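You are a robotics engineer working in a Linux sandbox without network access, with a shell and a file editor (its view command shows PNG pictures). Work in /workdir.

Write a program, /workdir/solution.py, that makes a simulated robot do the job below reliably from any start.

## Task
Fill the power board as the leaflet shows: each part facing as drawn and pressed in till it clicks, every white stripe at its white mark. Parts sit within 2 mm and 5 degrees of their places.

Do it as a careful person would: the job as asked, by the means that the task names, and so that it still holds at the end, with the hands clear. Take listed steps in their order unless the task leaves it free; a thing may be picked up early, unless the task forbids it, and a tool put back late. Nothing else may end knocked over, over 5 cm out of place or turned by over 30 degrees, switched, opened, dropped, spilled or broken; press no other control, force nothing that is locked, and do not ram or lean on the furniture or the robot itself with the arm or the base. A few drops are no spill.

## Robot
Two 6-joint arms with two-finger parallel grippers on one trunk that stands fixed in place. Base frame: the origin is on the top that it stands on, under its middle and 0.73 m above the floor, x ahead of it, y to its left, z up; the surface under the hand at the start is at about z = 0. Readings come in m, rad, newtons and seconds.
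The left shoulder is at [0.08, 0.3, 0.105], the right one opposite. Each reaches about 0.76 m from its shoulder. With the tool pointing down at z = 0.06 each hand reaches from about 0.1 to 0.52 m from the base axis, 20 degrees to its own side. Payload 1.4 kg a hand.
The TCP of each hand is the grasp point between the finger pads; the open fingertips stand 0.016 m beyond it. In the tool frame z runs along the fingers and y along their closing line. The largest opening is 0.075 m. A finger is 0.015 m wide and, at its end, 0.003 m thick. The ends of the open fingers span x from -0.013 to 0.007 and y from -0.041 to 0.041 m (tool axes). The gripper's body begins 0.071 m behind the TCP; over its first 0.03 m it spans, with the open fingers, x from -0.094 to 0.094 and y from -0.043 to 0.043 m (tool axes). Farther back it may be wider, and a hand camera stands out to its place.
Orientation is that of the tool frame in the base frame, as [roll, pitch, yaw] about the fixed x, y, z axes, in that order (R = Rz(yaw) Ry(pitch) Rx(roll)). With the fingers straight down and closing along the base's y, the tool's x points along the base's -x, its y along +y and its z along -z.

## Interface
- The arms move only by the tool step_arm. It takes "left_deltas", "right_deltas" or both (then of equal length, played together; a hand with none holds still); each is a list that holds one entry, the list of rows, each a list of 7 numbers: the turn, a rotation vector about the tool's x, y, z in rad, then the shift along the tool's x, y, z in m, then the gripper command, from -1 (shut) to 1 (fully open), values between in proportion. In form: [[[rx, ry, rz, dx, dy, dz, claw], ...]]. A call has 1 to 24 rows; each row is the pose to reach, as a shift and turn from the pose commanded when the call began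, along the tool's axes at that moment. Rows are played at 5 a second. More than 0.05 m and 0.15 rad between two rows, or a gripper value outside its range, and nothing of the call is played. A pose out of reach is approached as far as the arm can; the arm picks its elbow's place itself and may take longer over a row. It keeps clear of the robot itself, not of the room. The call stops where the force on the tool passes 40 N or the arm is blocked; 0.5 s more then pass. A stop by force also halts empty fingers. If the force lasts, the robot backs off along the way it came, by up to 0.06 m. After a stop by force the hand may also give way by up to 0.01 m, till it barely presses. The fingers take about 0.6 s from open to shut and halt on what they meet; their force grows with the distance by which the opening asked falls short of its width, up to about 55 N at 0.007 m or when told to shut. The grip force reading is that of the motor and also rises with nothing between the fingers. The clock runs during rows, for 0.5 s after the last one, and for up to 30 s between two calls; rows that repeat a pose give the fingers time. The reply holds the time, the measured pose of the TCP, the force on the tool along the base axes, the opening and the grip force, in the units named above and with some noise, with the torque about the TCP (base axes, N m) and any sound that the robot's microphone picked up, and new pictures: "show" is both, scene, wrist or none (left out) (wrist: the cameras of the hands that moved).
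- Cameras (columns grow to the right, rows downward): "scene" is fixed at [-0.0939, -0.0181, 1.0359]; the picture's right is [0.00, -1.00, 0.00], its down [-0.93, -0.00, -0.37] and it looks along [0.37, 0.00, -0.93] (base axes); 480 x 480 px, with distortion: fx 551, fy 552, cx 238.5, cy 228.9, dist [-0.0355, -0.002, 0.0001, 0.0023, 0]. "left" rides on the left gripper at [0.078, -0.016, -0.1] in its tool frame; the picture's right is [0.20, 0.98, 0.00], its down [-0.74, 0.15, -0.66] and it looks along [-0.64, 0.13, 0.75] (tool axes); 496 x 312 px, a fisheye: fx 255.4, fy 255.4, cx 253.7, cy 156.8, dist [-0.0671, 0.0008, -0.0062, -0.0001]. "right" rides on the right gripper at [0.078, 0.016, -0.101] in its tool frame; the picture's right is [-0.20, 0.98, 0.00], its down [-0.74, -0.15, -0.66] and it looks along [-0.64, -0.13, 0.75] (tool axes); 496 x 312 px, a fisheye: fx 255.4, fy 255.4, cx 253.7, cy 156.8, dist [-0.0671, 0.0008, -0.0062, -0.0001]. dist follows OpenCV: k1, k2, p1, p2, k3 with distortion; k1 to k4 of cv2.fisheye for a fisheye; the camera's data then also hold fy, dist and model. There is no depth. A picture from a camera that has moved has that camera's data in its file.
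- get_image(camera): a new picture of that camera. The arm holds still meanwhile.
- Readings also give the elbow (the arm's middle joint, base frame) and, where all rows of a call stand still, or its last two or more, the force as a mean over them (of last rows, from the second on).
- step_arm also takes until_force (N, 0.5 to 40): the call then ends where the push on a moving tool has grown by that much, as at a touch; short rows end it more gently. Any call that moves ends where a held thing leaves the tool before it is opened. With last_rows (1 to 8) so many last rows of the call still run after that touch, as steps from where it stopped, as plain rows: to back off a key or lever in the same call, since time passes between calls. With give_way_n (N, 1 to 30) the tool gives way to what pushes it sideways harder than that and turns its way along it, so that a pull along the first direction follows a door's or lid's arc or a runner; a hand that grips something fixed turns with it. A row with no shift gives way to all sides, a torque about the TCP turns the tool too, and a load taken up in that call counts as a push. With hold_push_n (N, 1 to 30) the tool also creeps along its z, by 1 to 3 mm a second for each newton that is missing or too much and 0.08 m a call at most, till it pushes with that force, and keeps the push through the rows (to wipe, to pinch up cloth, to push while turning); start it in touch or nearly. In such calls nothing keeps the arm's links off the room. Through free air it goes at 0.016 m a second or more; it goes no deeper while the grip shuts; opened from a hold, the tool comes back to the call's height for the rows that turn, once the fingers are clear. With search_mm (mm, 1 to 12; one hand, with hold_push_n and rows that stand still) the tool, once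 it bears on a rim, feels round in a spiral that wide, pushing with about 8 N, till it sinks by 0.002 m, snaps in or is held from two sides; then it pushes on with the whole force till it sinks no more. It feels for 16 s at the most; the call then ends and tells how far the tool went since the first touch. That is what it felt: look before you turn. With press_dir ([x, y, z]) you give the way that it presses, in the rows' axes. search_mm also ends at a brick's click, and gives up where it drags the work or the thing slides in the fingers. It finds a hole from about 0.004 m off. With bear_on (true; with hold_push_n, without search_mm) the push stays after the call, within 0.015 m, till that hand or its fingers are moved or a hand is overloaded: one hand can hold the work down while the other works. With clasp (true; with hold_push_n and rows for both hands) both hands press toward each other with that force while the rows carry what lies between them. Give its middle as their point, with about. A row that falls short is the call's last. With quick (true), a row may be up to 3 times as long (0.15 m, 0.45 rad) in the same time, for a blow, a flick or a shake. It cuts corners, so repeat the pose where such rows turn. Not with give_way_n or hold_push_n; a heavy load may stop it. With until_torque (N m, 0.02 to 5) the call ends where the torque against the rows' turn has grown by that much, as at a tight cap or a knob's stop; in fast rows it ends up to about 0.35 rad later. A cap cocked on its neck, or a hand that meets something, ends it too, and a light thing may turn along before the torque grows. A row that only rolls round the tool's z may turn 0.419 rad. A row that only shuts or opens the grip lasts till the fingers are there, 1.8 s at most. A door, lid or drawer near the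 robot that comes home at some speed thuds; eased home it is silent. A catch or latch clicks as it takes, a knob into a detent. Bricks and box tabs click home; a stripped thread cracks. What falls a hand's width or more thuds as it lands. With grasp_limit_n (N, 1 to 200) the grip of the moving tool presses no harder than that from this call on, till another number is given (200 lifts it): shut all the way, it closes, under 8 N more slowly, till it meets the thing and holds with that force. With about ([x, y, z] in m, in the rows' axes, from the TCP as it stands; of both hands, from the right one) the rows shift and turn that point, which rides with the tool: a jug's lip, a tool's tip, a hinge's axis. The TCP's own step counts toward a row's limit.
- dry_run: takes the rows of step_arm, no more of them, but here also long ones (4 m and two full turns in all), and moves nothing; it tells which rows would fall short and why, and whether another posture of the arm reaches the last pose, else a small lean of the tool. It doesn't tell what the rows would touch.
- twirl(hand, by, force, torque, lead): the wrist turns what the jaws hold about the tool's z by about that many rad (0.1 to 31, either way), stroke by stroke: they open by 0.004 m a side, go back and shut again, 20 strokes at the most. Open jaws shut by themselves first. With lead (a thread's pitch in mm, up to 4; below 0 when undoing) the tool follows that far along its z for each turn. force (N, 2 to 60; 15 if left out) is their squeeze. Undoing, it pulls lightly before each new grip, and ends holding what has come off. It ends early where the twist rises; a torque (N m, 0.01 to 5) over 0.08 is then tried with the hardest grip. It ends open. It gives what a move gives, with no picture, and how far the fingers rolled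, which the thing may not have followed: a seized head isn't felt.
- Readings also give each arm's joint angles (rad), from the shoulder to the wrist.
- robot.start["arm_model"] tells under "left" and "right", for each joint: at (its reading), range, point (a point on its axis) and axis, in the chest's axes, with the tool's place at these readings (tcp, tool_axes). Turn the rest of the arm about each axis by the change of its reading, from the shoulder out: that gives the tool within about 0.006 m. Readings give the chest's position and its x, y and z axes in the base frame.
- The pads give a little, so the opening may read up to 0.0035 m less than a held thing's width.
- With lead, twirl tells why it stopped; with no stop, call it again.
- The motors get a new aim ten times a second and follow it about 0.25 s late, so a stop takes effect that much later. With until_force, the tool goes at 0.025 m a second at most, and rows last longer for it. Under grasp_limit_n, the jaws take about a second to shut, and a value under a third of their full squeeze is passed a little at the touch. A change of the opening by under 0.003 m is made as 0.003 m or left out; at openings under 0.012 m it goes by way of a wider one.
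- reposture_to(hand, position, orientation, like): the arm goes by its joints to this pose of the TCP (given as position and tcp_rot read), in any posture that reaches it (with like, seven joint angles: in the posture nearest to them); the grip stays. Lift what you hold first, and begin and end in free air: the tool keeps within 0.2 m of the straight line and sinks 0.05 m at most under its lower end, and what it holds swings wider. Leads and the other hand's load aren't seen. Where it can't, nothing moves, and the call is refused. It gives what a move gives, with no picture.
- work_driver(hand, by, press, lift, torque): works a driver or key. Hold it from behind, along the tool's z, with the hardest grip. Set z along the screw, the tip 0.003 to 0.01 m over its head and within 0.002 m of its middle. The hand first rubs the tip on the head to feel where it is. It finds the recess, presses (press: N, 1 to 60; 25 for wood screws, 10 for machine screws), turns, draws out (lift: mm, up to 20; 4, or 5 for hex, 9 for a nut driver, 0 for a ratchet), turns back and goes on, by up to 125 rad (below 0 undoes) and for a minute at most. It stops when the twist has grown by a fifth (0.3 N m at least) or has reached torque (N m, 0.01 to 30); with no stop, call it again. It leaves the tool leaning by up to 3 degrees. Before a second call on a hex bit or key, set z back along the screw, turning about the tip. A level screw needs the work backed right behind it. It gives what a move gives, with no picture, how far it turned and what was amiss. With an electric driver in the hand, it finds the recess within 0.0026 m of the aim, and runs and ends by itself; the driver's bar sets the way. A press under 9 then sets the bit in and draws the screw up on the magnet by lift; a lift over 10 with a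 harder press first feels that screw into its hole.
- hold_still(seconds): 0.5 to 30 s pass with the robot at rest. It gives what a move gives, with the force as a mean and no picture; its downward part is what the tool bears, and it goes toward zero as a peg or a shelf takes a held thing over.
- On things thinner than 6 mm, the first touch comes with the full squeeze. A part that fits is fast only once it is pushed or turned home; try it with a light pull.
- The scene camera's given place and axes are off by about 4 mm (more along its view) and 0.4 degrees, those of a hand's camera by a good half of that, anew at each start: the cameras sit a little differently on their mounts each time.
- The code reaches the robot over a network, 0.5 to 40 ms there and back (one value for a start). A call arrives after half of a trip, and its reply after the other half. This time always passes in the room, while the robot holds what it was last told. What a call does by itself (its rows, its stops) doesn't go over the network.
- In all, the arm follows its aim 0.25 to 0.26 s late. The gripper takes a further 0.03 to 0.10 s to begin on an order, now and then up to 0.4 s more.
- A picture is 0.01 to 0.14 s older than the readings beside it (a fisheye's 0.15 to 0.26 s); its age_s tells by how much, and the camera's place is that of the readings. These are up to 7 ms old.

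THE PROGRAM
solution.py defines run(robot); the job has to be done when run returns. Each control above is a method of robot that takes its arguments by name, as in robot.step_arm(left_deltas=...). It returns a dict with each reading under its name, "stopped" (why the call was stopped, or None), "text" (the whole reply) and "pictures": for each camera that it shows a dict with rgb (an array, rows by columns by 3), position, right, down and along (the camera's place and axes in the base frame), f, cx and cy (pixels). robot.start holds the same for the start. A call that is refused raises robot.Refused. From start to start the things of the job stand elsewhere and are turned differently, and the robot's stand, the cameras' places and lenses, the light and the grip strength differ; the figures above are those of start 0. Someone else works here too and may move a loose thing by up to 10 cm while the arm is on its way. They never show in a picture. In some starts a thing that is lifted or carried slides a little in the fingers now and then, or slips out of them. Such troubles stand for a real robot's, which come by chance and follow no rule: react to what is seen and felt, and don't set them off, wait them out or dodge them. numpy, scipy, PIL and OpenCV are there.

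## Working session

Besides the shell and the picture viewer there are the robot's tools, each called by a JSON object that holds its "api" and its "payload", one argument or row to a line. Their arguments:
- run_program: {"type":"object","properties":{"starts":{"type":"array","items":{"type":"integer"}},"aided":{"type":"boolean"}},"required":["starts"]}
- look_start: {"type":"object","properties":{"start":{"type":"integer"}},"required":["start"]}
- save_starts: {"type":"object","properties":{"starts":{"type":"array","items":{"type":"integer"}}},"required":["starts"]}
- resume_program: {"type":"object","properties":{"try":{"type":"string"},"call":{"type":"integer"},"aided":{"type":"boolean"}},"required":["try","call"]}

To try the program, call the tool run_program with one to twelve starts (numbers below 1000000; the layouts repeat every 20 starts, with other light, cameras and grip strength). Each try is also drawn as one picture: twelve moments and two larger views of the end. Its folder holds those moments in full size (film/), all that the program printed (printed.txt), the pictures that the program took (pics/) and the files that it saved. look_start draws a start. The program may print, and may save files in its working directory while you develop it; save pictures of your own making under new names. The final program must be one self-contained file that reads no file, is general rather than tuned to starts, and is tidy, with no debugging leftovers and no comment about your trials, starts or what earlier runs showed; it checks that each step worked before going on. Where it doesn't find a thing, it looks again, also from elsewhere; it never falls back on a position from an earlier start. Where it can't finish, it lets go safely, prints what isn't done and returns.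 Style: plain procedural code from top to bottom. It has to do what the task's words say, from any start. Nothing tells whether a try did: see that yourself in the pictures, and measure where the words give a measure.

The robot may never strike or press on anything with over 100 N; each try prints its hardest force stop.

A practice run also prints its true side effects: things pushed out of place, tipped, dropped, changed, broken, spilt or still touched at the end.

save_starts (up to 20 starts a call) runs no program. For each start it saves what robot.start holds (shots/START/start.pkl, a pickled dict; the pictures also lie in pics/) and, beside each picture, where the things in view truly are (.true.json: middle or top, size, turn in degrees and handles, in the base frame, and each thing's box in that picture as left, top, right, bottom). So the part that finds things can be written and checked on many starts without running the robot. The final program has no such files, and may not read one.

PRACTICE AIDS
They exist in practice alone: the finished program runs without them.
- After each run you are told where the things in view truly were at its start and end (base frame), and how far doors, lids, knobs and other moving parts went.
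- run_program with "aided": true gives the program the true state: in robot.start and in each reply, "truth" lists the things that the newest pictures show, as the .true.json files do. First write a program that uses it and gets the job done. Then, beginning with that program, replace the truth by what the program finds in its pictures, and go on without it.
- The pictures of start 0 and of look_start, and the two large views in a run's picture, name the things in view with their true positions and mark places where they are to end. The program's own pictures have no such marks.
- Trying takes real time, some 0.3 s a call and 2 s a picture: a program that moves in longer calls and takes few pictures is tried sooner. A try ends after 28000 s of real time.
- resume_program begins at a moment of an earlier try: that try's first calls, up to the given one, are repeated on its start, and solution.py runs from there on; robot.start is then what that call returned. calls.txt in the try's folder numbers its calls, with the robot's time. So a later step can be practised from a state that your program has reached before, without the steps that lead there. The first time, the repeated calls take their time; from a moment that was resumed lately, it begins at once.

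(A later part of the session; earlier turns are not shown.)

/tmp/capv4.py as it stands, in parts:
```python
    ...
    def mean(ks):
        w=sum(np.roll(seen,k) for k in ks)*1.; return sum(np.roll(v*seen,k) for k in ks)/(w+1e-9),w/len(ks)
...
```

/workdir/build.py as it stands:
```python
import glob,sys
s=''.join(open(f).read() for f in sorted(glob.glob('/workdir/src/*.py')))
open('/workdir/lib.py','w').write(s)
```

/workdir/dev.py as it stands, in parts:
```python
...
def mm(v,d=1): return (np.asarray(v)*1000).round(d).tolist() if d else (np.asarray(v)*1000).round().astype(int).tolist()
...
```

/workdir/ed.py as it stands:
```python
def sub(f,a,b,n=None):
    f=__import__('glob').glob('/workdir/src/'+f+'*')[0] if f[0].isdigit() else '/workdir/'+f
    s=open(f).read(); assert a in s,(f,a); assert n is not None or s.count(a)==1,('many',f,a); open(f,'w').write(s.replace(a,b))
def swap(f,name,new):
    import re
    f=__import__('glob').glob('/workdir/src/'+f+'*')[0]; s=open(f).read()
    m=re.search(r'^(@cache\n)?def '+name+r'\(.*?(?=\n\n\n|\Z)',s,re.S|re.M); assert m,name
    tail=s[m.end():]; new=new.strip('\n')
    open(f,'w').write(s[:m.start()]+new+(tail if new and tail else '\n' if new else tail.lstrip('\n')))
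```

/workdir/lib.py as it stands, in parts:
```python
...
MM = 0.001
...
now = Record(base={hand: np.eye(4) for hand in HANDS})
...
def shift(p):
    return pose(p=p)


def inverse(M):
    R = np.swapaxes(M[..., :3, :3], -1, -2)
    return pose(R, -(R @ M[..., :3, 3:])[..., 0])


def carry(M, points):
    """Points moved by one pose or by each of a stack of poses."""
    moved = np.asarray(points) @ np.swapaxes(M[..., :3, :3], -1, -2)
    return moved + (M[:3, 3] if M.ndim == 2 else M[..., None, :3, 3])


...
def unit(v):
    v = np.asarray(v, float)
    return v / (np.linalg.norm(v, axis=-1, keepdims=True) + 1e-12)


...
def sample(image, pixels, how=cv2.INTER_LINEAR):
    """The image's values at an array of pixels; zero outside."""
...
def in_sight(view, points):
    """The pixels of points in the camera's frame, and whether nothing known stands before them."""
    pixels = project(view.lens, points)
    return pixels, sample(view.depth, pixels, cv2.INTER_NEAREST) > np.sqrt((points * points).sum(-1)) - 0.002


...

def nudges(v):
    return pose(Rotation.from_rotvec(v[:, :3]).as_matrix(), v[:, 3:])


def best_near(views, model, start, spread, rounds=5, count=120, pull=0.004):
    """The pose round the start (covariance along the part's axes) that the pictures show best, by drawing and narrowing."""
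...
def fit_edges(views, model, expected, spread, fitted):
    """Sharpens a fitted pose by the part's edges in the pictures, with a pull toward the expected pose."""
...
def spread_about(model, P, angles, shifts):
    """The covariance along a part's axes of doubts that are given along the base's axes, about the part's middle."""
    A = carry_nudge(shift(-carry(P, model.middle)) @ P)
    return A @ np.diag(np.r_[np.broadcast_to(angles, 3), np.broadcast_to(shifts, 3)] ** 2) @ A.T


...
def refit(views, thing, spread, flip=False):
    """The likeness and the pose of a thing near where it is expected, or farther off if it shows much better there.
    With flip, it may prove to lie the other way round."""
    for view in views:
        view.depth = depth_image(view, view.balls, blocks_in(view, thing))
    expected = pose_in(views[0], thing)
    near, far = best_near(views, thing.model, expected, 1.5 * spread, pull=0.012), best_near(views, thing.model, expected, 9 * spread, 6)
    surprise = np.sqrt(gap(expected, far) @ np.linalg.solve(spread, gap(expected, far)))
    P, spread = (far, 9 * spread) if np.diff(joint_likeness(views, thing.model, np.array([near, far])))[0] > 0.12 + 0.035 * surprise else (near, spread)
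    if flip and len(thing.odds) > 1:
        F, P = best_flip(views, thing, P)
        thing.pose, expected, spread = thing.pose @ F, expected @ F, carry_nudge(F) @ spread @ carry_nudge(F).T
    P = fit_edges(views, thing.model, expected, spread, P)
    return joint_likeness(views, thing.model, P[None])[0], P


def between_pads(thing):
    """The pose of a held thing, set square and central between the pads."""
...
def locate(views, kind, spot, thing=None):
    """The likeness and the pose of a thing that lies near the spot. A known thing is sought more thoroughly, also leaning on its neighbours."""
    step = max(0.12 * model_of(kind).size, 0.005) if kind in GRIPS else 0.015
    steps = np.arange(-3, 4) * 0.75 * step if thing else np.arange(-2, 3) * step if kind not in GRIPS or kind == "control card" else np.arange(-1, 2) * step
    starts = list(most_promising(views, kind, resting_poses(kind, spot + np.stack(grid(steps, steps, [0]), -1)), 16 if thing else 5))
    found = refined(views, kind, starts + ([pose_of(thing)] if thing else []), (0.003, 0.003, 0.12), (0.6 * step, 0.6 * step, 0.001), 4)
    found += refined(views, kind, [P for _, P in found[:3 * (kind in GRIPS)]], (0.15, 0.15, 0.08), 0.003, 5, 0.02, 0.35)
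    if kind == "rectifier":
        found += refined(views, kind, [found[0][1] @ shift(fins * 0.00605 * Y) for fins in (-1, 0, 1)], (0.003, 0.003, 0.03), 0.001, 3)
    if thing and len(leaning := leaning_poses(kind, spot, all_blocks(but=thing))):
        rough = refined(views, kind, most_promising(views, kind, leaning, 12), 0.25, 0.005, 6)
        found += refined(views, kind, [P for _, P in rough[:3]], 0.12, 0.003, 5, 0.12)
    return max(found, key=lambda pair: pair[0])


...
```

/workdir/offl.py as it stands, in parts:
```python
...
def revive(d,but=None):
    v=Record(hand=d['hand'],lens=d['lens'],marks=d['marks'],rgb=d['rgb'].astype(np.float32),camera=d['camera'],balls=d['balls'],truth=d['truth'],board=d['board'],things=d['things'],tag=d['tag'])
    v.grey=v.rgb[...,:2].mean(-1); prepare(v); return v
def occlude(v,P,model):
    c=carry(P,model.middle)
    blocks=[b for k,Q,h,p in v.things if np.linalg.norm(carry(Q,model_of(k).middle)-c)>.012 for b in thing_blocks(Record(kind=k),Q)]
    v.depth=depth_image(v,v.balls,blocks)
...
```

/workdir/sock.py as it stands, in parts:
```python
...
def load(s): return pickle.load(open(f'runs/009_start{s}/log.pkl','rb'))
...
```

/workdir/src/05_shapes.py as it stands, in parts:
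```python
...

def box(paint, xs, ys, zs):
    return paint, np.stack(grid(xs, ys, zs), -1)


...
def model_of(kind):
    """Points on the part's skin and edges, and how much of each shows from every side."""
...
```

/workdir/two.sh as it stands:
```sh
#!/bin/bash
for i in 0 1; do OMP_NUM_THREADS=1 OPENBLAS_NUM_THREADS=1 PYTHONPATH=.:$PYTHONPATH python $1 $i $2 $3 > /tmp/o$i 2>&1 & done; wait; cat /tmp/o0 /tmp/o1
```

```bash
cd /workdir; cat > /tmp/e.py <<'EOF'
from ed import *
sub('15','''def nudges(v):''','''def fins_astray(view, P):
    """By how many fins (-1, 0 or 1) a rectifier lies farther along than the pose P. Where its eight grooves can't be counted, zero."""
    M, counts = inverse(view.camera) @ P, [np.zeros(3)]
    for normal, ends in ((Z, ((1, 0, 40), (11, 0, 40))), (-Z, ((1, 0, 0), (11, 0, 0))), (X, ((14, 0, 5), (14, 0, 35)))):
        across = np.linspace(*ends, 9) * MM
        pixels, seen = in_sight(view, carry(M, across + np.arange(-104, 105)[:, None, None] * FIN_PITCH / 20 * Y))
        if unit(inverse(M)[:3, 3] - across[4]) @ normal > 0.4 and seen.mean(1).min() > 0.6:
            grey = (sample(view.tone, pixels)[..., 2] * seen).sum(1) / seen.sum(1)
            grooves = np.clip((np.minimum(grey[:-20], grey[20:]) - ndimage.uniform_filter1d(grey, 7)[10:-10]) / 0.2, -0.3, 1)
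            counts.append([max(grooves[first + k::20][:8].sum() for k in range(9)) for first in (0, 20, 40)])
    counts = max(counts, key=max)
    return np.argmax(counts) - 1 if max(counts) > max(7.7, counts[1] + 0.6) else 0


def nudges(v):''')
sub('45','''    P = fit_edges(views, thing.model, expected, spread, P)
''','''    P = fit_edges(views, thing.model, expected, spread, P)
    if thing.kind == "rectifier" and (fins := fins_astray(views[0], P)):
        P = best_near(views, thing.model, P @ shift(fins * FIN_PITCH * Y), spread_about(thing.model, P, 0.02, 0.001), 4, 60)
        P = fit_edges(views, thing.model, P, spread, P)
''')
sub('47','fins * 0.00605 * Y','fins * FIN_PITCH * Y')
sub('05','''def box(paint''','''FIN_PITCH = 0.00605


def box(paint''')
EOF
PYTHONPATH=. python /tmp/e.py; sed -n 8,17p src/05_shapes.py; python build.py
cat > /tmp/fin4.py <<'EOF'
from offl import *
import sys
R=pickle.load(open(f'/tmp/fin{sys.argv[1]}.pkl','rb')); m=model_of('rectifier'); now.chance=np.random.default_rng(0); back=[0,0]
for r in R:
    f=r['f']; views=[revive(x) for x in r['raw']]
    for v in views: occlude(v,f['start'],m)
    k=fins_astray(views[0],f['P']); err=lambda P:mm((inverse(P)@np.r_[r['tc'],1])[:3]-m.middle,0)
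    if k:
        P=best_near(views,m,f['P']@shift(k*FIN_PITCH*Y),spread_about(m,f['P'],.02,.001),4,60); P=fit_edges(views,m,P,f['spread'],P)
        print(r['run'][-3:],r['i'],f['tag'][-14:],len(views),k,mm(r['e'],0),'->',err(P),fins_astray(views[0],P))
    elif np.linalg.norm(r['e'])<.002 and r['run'][-3:] in('125','138','146','165') and ('insert' in f['tag'] or 'press' in f['tag']):
        for s in(-1,1):
            P=best_near(views,m,f['P']@shift(s*FIN_PITCH*Y),spread_about(m,f['P'],.02,.001),4,60); P=fit_edges(views,m,P,f['spread'],P)
            if abs(err(P)[1])>2: back[0]+=fins_astray(views[0],P)==-s; back[1]+=1
print('recovered',back)
EOF
./two.sh /tmp/fin4.py
```

```text
          "winding": (0.15, -0.35, -0.85, 0.32, 0.15, 0.4), "black": (0, 0.03, -1.3, 0.04, 0.06, 0.4), "white": (-0.01, 0.02, 0, 0.04, 0.06, 0.3),
          "cream": (0.03, -0.045, 0.12, 0.02, 0.025, 0.25), "metal": (-0.015, 0.03, -0.3, 0.03, 0.04, 0.42), "groove": (-0.02, 0.04, -0.85, 0.03, 0.035, 0.3),
          "pink": (0.3, 0.1, -0.2, 0.06, 0.05, 0.25), "slate": (-0.01, 0.08, -0.7, 0.03, 0.04, 0.25)}


FIN_PITCH = 0.00605


def box(paint, xs, ys, zs):
    return paint, np.stack(grid(xs, ys, zs), -1)
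recovered [np.int64(6), 7]
129 115 ck_things/pick 1 1 [0, 7, 1] -> [0, 0, 1] 0
129 117 ck_things/pick 1 1 [0, 7, 2] -> [-1, 1, 1] 0
161 129 look/hand_over 1 1 [2, 6, 0] -> [2, 0, -1] 0
161 130 ld_look/insert 1 1 [1, 5, -1] -> [1, 0, -2] 0
161 131 ld_look/insert 2 1 [0, 3, 2] -> [0, -2, 0] 0
161 132 seek_and_press 2 1 [0, 4, 2] -> [0, -1, 0] 0
161 135 old_look/press 2 1 [0, 3, 2] -> [0, -2, 1] 0
161 138 seek_and_press 2 1 [0, 4, 2] -> [0, -1, 0] 0
161 141 old_look/press 2 1 [0, 4, 2] -> [0, 0, 1] 0
161 144 seek_and_press 2 1 [0, 3, 2] -> [0, 0, -1] 0
161 147 old_look/press 2 1 [0, 2, 2] -> [0, -2, 0] 0
161 150 seek_and_press 2 1 [0, 5, 0] -> [0, 0, -1] 0
161 153 old_look/press 2 1 [0, 6, 0] -> [0, 0, 0] 0
161 156 seek_and_press 2 1 [0, 6, -1] -> [0, 0, -1] 0
161 159 old_look/press 2 1 [0, 5, 1] -> [1, 0, 0] 0
161 162 seek_and_press 2 1 [-1, 6, -1] -> [0, 0, -1] 0
161 165 old_look/press 2 1 [0, 5, 0] -> [1, 0, -1] 0
161 195 hold_look/pick 1 1 [-1, 1, 4] -> [-1, -1, -1] 0
161 198 seek_and_press 2 1 [0, 4, 1] -> [0, 0, -1] 0
161 201 old_look/press 2 1 [0, 3, 2] -> [0, -2, 0] 0
161 204 seek_and_press 2 1 [0, 4, 1] -> [0, 0, -1] 0
161 207 old_look/press 2 1 [0, 3, 2] -> [0, -2, 1] 0
161 210 seek_and_press 2 1 [0, 4, 1] -> [0, 0, 0] 0
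161 213 old_look/press 2 1 [-1, 4, 2] -> [0, 0, 0] 0
161 216 seek_and_press 1 1 [1, 5, 0] -> [1, 0, -1] 0
161 219 old_look/press 1 1 [0, 4, 2] -> [0, -1, 1] 0
161 222 seek_and_press 1 1 [1, 4, 1] -> [1, -1, 0] 0
161 225 old_look/press 1 1 [1, 3, 2] -> [1, -2, 1] 0
161 228 seek_and_press 1 1 [0, 4, 2] -> [0, 0, 0] 0
161 231 old_look/press 1 1 [0, 4, 0] -> [0, -2, 0] 0
recovered [np.int64(16), 18]
```

```bash
cd /workdir; awk '/^FILL 6/,/^FILL 7/' runs/039_start160/trace.txt | awk '/^INSERT/{n++} n>=1' | grep "fit#\|landed\|pressed\|watch \|aim\|^=>\|blocked" | cut -c1-150 | awk 'NR<22 || /^=>/{p=1} {if (NR<22 || q) print} /^=>/{q=1}' | head -44; echo; awk '/^FILL 11/,/^CHECK/' runs/039_start167/trace.txt | awk '/^INSERT/{n++} n>=1' | grep "fit#\|landed\|pressed\|watch \|aim\|^=>" | cut -c1-150 | awk '{if (NR<16 || q) print} /^=>/{q=1}' | head -36
```

```text
  fit#88 trans s1.14 t[-3.7,0.4,0.4] d[-0.3,0.7,1.0] [0.0,-8.64,-12.0,-12.0] true[0,1,1]y-90t1
 watch True [-107,-143,137] angle 76.1 cpu1.1
  fit#89 trans s0.98 t[2.4,0.8,0.1] d[-0.7,0.9,2.3] [0.0,-8.52,-12.0,-12.0] true[0,0,-2]y-91t3
 aim [0.0,-0.0,0.0,-0.4]
  fit#90 trans s1.09 t[1.4,0.0,0.4] d[-0.0,0.7,0.6]  true[0,0,-2]y-91t2
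 landed [0.2,0.1,1.8,-1.0] tilt [11,10]
  fit#91 trans s1.00 t[0.8,-0.2,0.1] d[-0.1,0.6,1.0]  true[0,0,-2]y-91t1
 pressed [0.2,0.3,1.0,-1.8] tilt [14,11]
 aim [0.1,-0.6,-1.0,-2.3]
  fit#92 trans s1.08 t[0.1,-0.7,0.1] d[0.0,0.1,0.5]  true[0,0,-2]y-91t0
 landed [-0.4,0.6,0.9,-0.9] tilt [11,2]
  fit#93 trans s1.07 t[0.3,-0.6,0.1] d[0.2,-0.3,-0.2]  true[0,0,0]y-91t0
 pressed [0.0,0.1,-0.1,0.4] tilt [10,-1]
 aim [0.1,-0.6,-0.3,-1.1]
  fit#94 trans s1.05 t[-0.2,-0.8,0.3] d[0.2,-0.3,-0.4]  true[0,0,-1]y-91t0
 landed [-0.4,0.5,0.4,-1.5] tilt [17,4]
  fit#95 trans s1.07 t[0.1,-0.5,0.3] d[0.4,-0.3,-0.5]  true[0,0,0]y-91t0
 pressed [-0.1,0.3,-0.1,-1.1] tilt [15,1]
 aim [0.2,-0.8,0.0,4.4]
  fit#96 trans s1.09 t[-0.3,-0.8,-0.1] d[0.0,-0.1,0.3]  true[0,0,-1]y-91t0
 landed [-0.2,0.4,0.5,-1.1] tilt [18,2]
  fit#106 trans s1.11 t[-1.0,-1.2,0.8] d[-0.1,-1.0,-1.4] [0.0,-7.57,-12.0,-12.0] true[0,1,0]y-90t2
 watch True [-40,-232,137] angle 91.2 cpu0.8
  fit#107 trans s1.06 t[-0.4,-1.3,0.5] d[-0.3,0.9,1.7] [0.0,-5.92,-12.0,-12.0] true[1,0,-1]y-90t1
 aim [-0.0,0.0,0.0,-0.4]
  fit#108 trans s1.06 t[0.1,-0.2,-0.1] d[0.1,-0.1,-0.3]  true[0,0,-1]y-90t1
 landed [-4.0,2.5,5.2,-0.8] tilt [21,10]
 aim [-0.0,0.1,0.4,-0.7]
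  fit#109 trans s1.02 t[1.2,-0.4,0.4] d[0.2,0.2,-0.2]  true[0,0,-1]y-90t1
 landed [-0.1,0.7,1.5,8.4] tilt [41,11]
=> Il2

  fit#141 capac s0.93 t[-0.1,0.2,2.5] d[-0.3,-0.4,0.3] [-7.0,-7.0] true[1,-1,-1]y-87t5
 watch True [-143,175,150] angle 81.8 cpu0.9
  fit#142 capac s0.75 t[0.0,-0.3,-1.5] d[-0.1,-0.1,0.0] [-7.0,-7.0] true[0,0,-1]y-90t1
 aim [0.0,-0.0,0.0,1.2]
  fit#143 capac s0.69 t[0.1,-0.1,1.1] d[-0.1,-0.4,0.7]  true[0,0,-2]y-88t1
 landed [0.6,0.4,6.5,3.7] tilt [7,-6]
 aim [-0.3,-0.8,1.6,0.4]
  fit#144 capac s0.74 t[0.2,0.2,0.9] d[-0.2,0.0,0.3]  true[0,0,-1]y-88t1
 landed [-0.1,0.5,6.2,1.6] tilt [2,3]
 aim [-0.3,-0.9,1.5,-0.0]
  fit#145 capac s0.70 t[0.3,0.3,1.1] d[-0.2,0.0,0.2]  true[0,0,-2]y-89t1
 landed [-0.3,0.3,6.7,3.1] tilt [3,2]
 aim [0.0,-1.0,1.7,-4.7]
  fit#146 capac s0.63 t[1.4,-0.1,0.5] d[-0.1,0.1,0.5]  true[0,-1,-1]y-89t1
 landed [0.2,-0.3,6.0,-6.5] tilt [9,2]
  fit#151 capac s0.86 t[2.8,0.1,0.7] d[-0.2,1.3,-0.5] [-7.0,-7.0] true[1,-1,-1]y-88t13
 watch True [-136,202,110] angle 88.4 cpu1.0
  fit#152 capac s0.65 t[-0.3,-0.5,-1.6] d[0.0,-0.0,-0.3] [-7.0,-7.0] true[0,1,-1]y-90t0
 aim [-0.0,0.0,-0.0,0.6]
  fit#153 capac s0.71 t[0.3,0.4,2.0] d[-0.3,-0.0,0.5]  true[0,0,-1]y-88t1
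 landed [-0.5,2.0,4.7,7.6] tilt [1,0]
  fit#154 capac s0.72 t[0.3,0.3,1.0] d[-0.2,-0.0,0.3]  true[0,-1,0]y-88t1
 pressed [-1.2,3.2,4.0,11.8] tilt [3,3]
 aim [0.0,-0.0,-0.0,1.8]
  fit#155 capac s0.60 t[-0.7,-0.2,-0.6] d[0.1,-0.4,0.1]  true[1,1,-1]y-89t0
 landed [0.5,-0.5,5.3,-7.0] tilt [-5,-5]
  fit#156 capac s0.54 t[-1.1,0.5,2.6] d[-0.4,-1.1,1.0]  true[1,0,-1]y-90t0
 pressed [-0.3,0.3,2.2,3.6] tilt [-11,3]
=> Ir2
```

```bash
cd /workdir; awk '/^FILL 6/,/^FILL 7/' runs/039_start160/trace.txt | awk '/^INSERT/{n++} n==1' | grep -v "view#\|way " | cut -c1-175 | sed -n 1,48p
```

```text
INSERT left transformer 838.0
    840.7 follow/travel   l p[312.3,59.3,151.8] e[-6,-21,-22,-1,6,7] f[-0.4,-0.7,-4.5] w29.4
    842.1 follow/travel   l p[307.6,75.5,156.9] e[-5,5,-22,-5,9,10] f[-2.8,1.7,-3.3] w29.4
    844.2 follow/travel   l p[343.2,80.4,115.9] e[5,14,-26,18,13,10] f[-3.1,3.0,-2.8] w29.4
  fit#88 trans s1.14 t[-3.7,0.4,0.4] d[-0.3,0.7,1.0] [0.0,-8.64,-12.0,-12.0] true[0,1,1]y-90t1
    847.0 follow/glide   l p[344.7,76.5,66.8] e[5,12,12,-7,20,12] f[0.7,0.2,1.6] w29.4
    851.7 follow/travel   r p[140.4,-111.4,149.5] e[6,-9,-3,-10,15,-9] f[1.1,-0.3,-0.7] w52.3
    853.2 follow/travel   r p[148.0,-99.3,152.1] e[10,-8,-17,-11,11,-9] f[-0.3,0.1,-1.8] w52.3
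    855.4 follow/travel   r p[218.9,13.1,89.6] e[7,9,-16,-2,14,-5] f[-0.7,-4.8,-0.9] w52.3
 watch True [-107,-143,137] angle 76.1 cpu1.1
  fit#89 trans s0.98 t[2.4,0.8,0.1] d[-0.7,0.9,2.3] [0.0,-8.52,-12.0,-12.0] true[0,0,-2]y-91t3
 aim [0.0,-0.0,0.0,-0.4]
    859.5 peck/seek_and_press   l p[345.4,78.3,55.3] e[-2,19,-15,11,-5,-4] f[-4.1,3.9,-1.5] w29.4
  fit#90 trans s1.09 t[1.4,0.0,0.4] d[-0.0,0.7,0.6]  true[0,0,-2]y-91t2
 landed [0.2,0.1,1.8,-1.0] tilt [11,10]
    861.3 push/press   l p[344.5,76.3,53.7] e[-2,40,28,-13,-14,0] f[0.0,-1.4,9.3] w29.4
    862.7 push/press   l p[344.2,75.9,52.7] e[0,63,42,-31,-34,0] f[-0.4,1.6,13.1] w29.4
  fit#91 trans s1.00 t[0.8,-0.2,0.1] d[-0.1,0.6,1.0]  true[0,0,-2]y-91t1
 pressed [0.2,0.3,1.0,-1.8] tilt [14,11]
    864.4 push/press   l p[343.5,75.6,51.0] e[0,83,54,-47,-51,1] f[-0.3,-0.7,18.6] w29.4
    865.7 push/press   l p[343.5,76.1,49.9] e[3,105,67,-64,-67,1] f[0.6,-0.4,24.0] w29.4
    867.1 push/press   l p[342.1,76.4,48.0] e[2,120,76,-77,-80,-1] f[-1.7,1.1,26.3] w29.4
    868.4 push/press   l p[341.5,76.8,44.5] e[3,131,88,-89,-93,0] f[3.0,-1.7,30.5] w29.4
    869.1 push/press out of reach ['left hand out of reach,approached as far as the arm can: row 1 (row 1: the arm would meet the other arm; short by 0.004 m and 0.0 rad)'] l 
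    870.5 push/press   l p[341.3,76.9,43.3] e[2,-6,-5,3,3,3] f[0.1,0.6,28.7] w29.4
    871.8 follow/glide   l p[343.7,76.2,49.0] e[3,-21,-36,44,1,3] f[-1.4,0.2,22.8] w29.4
    873.3 follow/glide   l p[343.5,75.9,49.7] e[3,-34,-47,51,1,1] f[-2.0,2.4,17.5] w29.4
 aim [0.1,-0.6,-1.0,-2.3]
    877.5 peck/seek_and_press   l p[344.4,77.8,53.5] e[-4,25,-25,19,-12,-8] f[-5.5,2.2,-2.7] w29.4
  fit#92 trans s1.08 t[0.1,-0.7,0.1] d[0.0,0.1,0.5]  true[0,0,-2]y-91t0
 landed [-0.4,0.6,0.9,-0.9] tilt [11,2]
    879.1 push/press   l p[343.6,76.1,52.4] e[-3,40,30,-14,-17,-1] f[-1.5,0.4,9.6] w29.4
    880.5 push/press   l p[343.8,76.4,51.7] e[1,63,43,-30,-34,0] f[1.8,-1.8,15.7] w29.4
  fit#93 trans s1.07 t[0.3,-0.6,0.1] d[0.2,-0.3,-0.2]  true[0,0,0]y-91t0
 pressed [0.0,0.1,-0.1,0.4] tilt [10,-1]
    882.3 push/press   l p[343.2,75.6,51.0] e[0,84,56,-44,-49,1] f[1.3,-0.1,19.7] w29.4
    883.6 push/press   l p[343.2,75.9,49.7] e[2,104,68,-58,-66,2] f[-0.7,1.2,23.8] w29.4
    884.9 push/press   l p[342.2,76.8,47.2] e[3,117,78,-72,-79,1] f[-0.2,1.4,26.1] w29.4
    886.3 push/press   l p[341.4,76.9,44.2] e[3,132,89,-84,-90,1] f[-0.8,1.6,31.3] w29.4
    887.0 push/press out of reach ['left hand out of reach,approached as far as the arm can: row 1 (row 1: the arm would meet the other arm; short by 0.004 m and 0.0 rad)'] l 
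    888.3 push/press   l p[341.2,77.1,43.2] e[2,-6,-4,3,3,1] f[0.4,-0.3,31.1] w29.4
    889.7 follow/glide   l p[344.1,76.9,48.8] e[6,-29,-26,33,3,3] f[-2.2,2.6,22.0] w29.4
    891.2 follow/glide   l p[344.4,77.0,49.3] e[7,-39,-42,46,3,3] f[-3.0,2.4,17.4] w29.4
 aim [0.1,-0.6,-0.3,-1.1]
    895.3 peck/seek_and_press   l p[344.3,77.7,53.3] e[-5,19,-21,13,-15,-10] f[-6.4,4.4,-1.1] w29.4
  fit#94 trans s1.05 t[-0.2,-0.8,0.3] d[0.2,-0.3,-0.4]  true[0,0,-1]y-91t0
 landed [-0.4,0.5,0.4,-1.5] tilt [17,4]
    897.1 push/press   l p[344.7,77.4,52.5] e[0,43,28,-14,-16,1] f[-1.7,2.0,9.9] w29.4
```

```bash
cd /workdir; awk '/^FILL 11/,/^CHECK/' runs/039_start167/trace.txt | awk '/^INSERT/{n++} n==1' | grep -v "view#\|way " | cut -c1-175 | sed -n 7,40p; grep -c SNAP runs/039_start16*/trace.txt
```

```text
    1285.4 follow/travel   l p[264.8,-12.0,109.8] e[4,11,-12,12,15,-6] f[-0.8,4.7,-1.9] w44.7
 watch True [-143,175,150] angle 81.8 cpu0.9
  fit#142 capac s0.75 t[0.0,-0.3,-1.5] d[-0.1,-0.1,0.0] [-7.0,-7.0] true[0,0,-1]y-90t1
 aim [0.0,-0.0,0.0,1.2]
    1289.7 peck/seek_and_press   r p[400.9,-107.6,76.4] e[-4,47,-28,15,-6,-10] f[-3.8,-1.1,2.0] w33.8
  fit#143 capac s0.69 t[0.1,-0.1,1.1] d[-0.1,-0.4,0.7]  true[0,0,-2]y-88t1
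 landed [0.6,0.4,6.5,3.7] tilt [7,-6]
    1291.3 push/press   r p[401.2,-108.3,74.4] e[1,51,19,-10,-19,4] f[0.1,1.3,8.3] w33.8
    1292.4 push/press out of reach ['right hand out of reach,approached as far as the arm can: row 3 (row 3: the arm would meet the other arm; short by 0.003 m and 0.0 rad)'] 
    1293.8 push/press   r p[400.8,-108.1,73.0] e[2,0,-11,3,2,4] f[-1.8,-0.4,12.3] w33.8
    1294.9 follow/glide   r p[400.6,-107.4,73.0] e[1,-2,-33,19,2,4] f[-4.0,-2.2,9.8] w33.8
    1296.5 follow/glide   r p[401.4,-107.8,73.0] e[2,-21,-34,23,1,4] f[-3.5,-2.5,7.6] w33.8
 aim [-0.3,-0.8,1.6,0.4]
    1300.6 peck/seek_and_press   r p[400.6,-107.2,76.1] e[-7,32,-12,4,-6,-10] f[-5.1,-2.8,0.8] w33.8
  fit#144 capac s0.74 t[0.2,0.2,0.9] d[-0.2,0.0,0.3]  true[0,0,-1]y-88t1
 landed [-0.1,0.5,6.2,1.6] tilt [2,3]
    1302.2 push/press   r p[400.4,-106.8,74.1] e[-1,50,21,-13,-18,3] f[-4.2,-2.8,8.0] w33.8
    1303.2 push/press out of reach ['right hand out of reach,approached as far as the arm can: row 2 (row 2: the arm would meet the other arm; short by 0.006 m and 0.017 rad)'
    1304.7 push/press   r p[399.9,-106.3,72.8] e[1,-5,-3,-3,2,0] f[-1.0,-1.5,8.9] w33.8
    1305.8 follow/glide   r p[400.7,-105.9,73.0] e[1,-18,-23,13,1,0] f[-2.4,-1.8,4.4] w33.8
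    1307.4 follow/glide   r p[400.6,-105.7,73.8] e[1,-34,-38,25,2,0] f[-5.0,-3.6,-0.4] w33.8
 aim [-0.3,-0.9,1.5,-0.0]
    1311.5 peck/seek_and_press   r p[400.4,-107.4,76.5] e[-8,33,-11,4,-7,-10] f[-5.7,-2.2,1.9] w33.8
  fit#145 capac s0.70 t[0.3,0.3,1.1] d[-0.2,0.0,0.2]  true[0,0,-2]y-89t1
 landed [-0.3,0.3,6.7,3.1] tilt [3,2]
    1313.3 push/press   r p[400.1,-106.5,74.3] e[-1,44,29,-19,-19,0] f[-1.5,-2.2,8.0] w33.8
    1314.2 push/press out of reach ['right hand out of reach,approached as far as the arm can: row 2 (row 2: the arm would meet the other arm; short by 0.007 m and 0.017 rad)'
    1315.6 push/press   r p[399.9,-106.2,73.3] e[0,-1,-10,3,1,2] f[-2.3,-1.3,7.2] w33.8
    1316.8 follow/glide   r p[400.5,-105.7,72.9] e[0,-19,-13,4,1,1] f[-4.6,-4.0,4.9] w33.8
    1318.3 follow/glide   r p[400.0,-106.1,73.8] e[0,-24,-54,37,1,1] f[-5.2,-3.9,-0.9] w33.8
 aim [0.0,-1.0,1.7,-4.7]
    1322.4 peck/seek_and_press   r p[400.8,-108.2,75.6] e[-7,32,-13,6,-6,-10] f[-3.9,-2.6,1.2] w33.8
  fit#146 capac s0.63 t[1.4,-0.1,0.5] d[-0.1,0.1,0.5]  true[0,-1,-1]y-89t1
 landed [0.2,-0.3,6.0,-6.5] tilt [9,2]
runs/039_start160/trace.txt:0
runs/039_start161/trace.txt:0
runs/039_start163/trace.txt:0
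runs/039_start165/trace.txt:0
runs/039_start166/trace.txt:0
runs/039_start167/trace.txt:0
runs/039_start169/trace.txt:0
```

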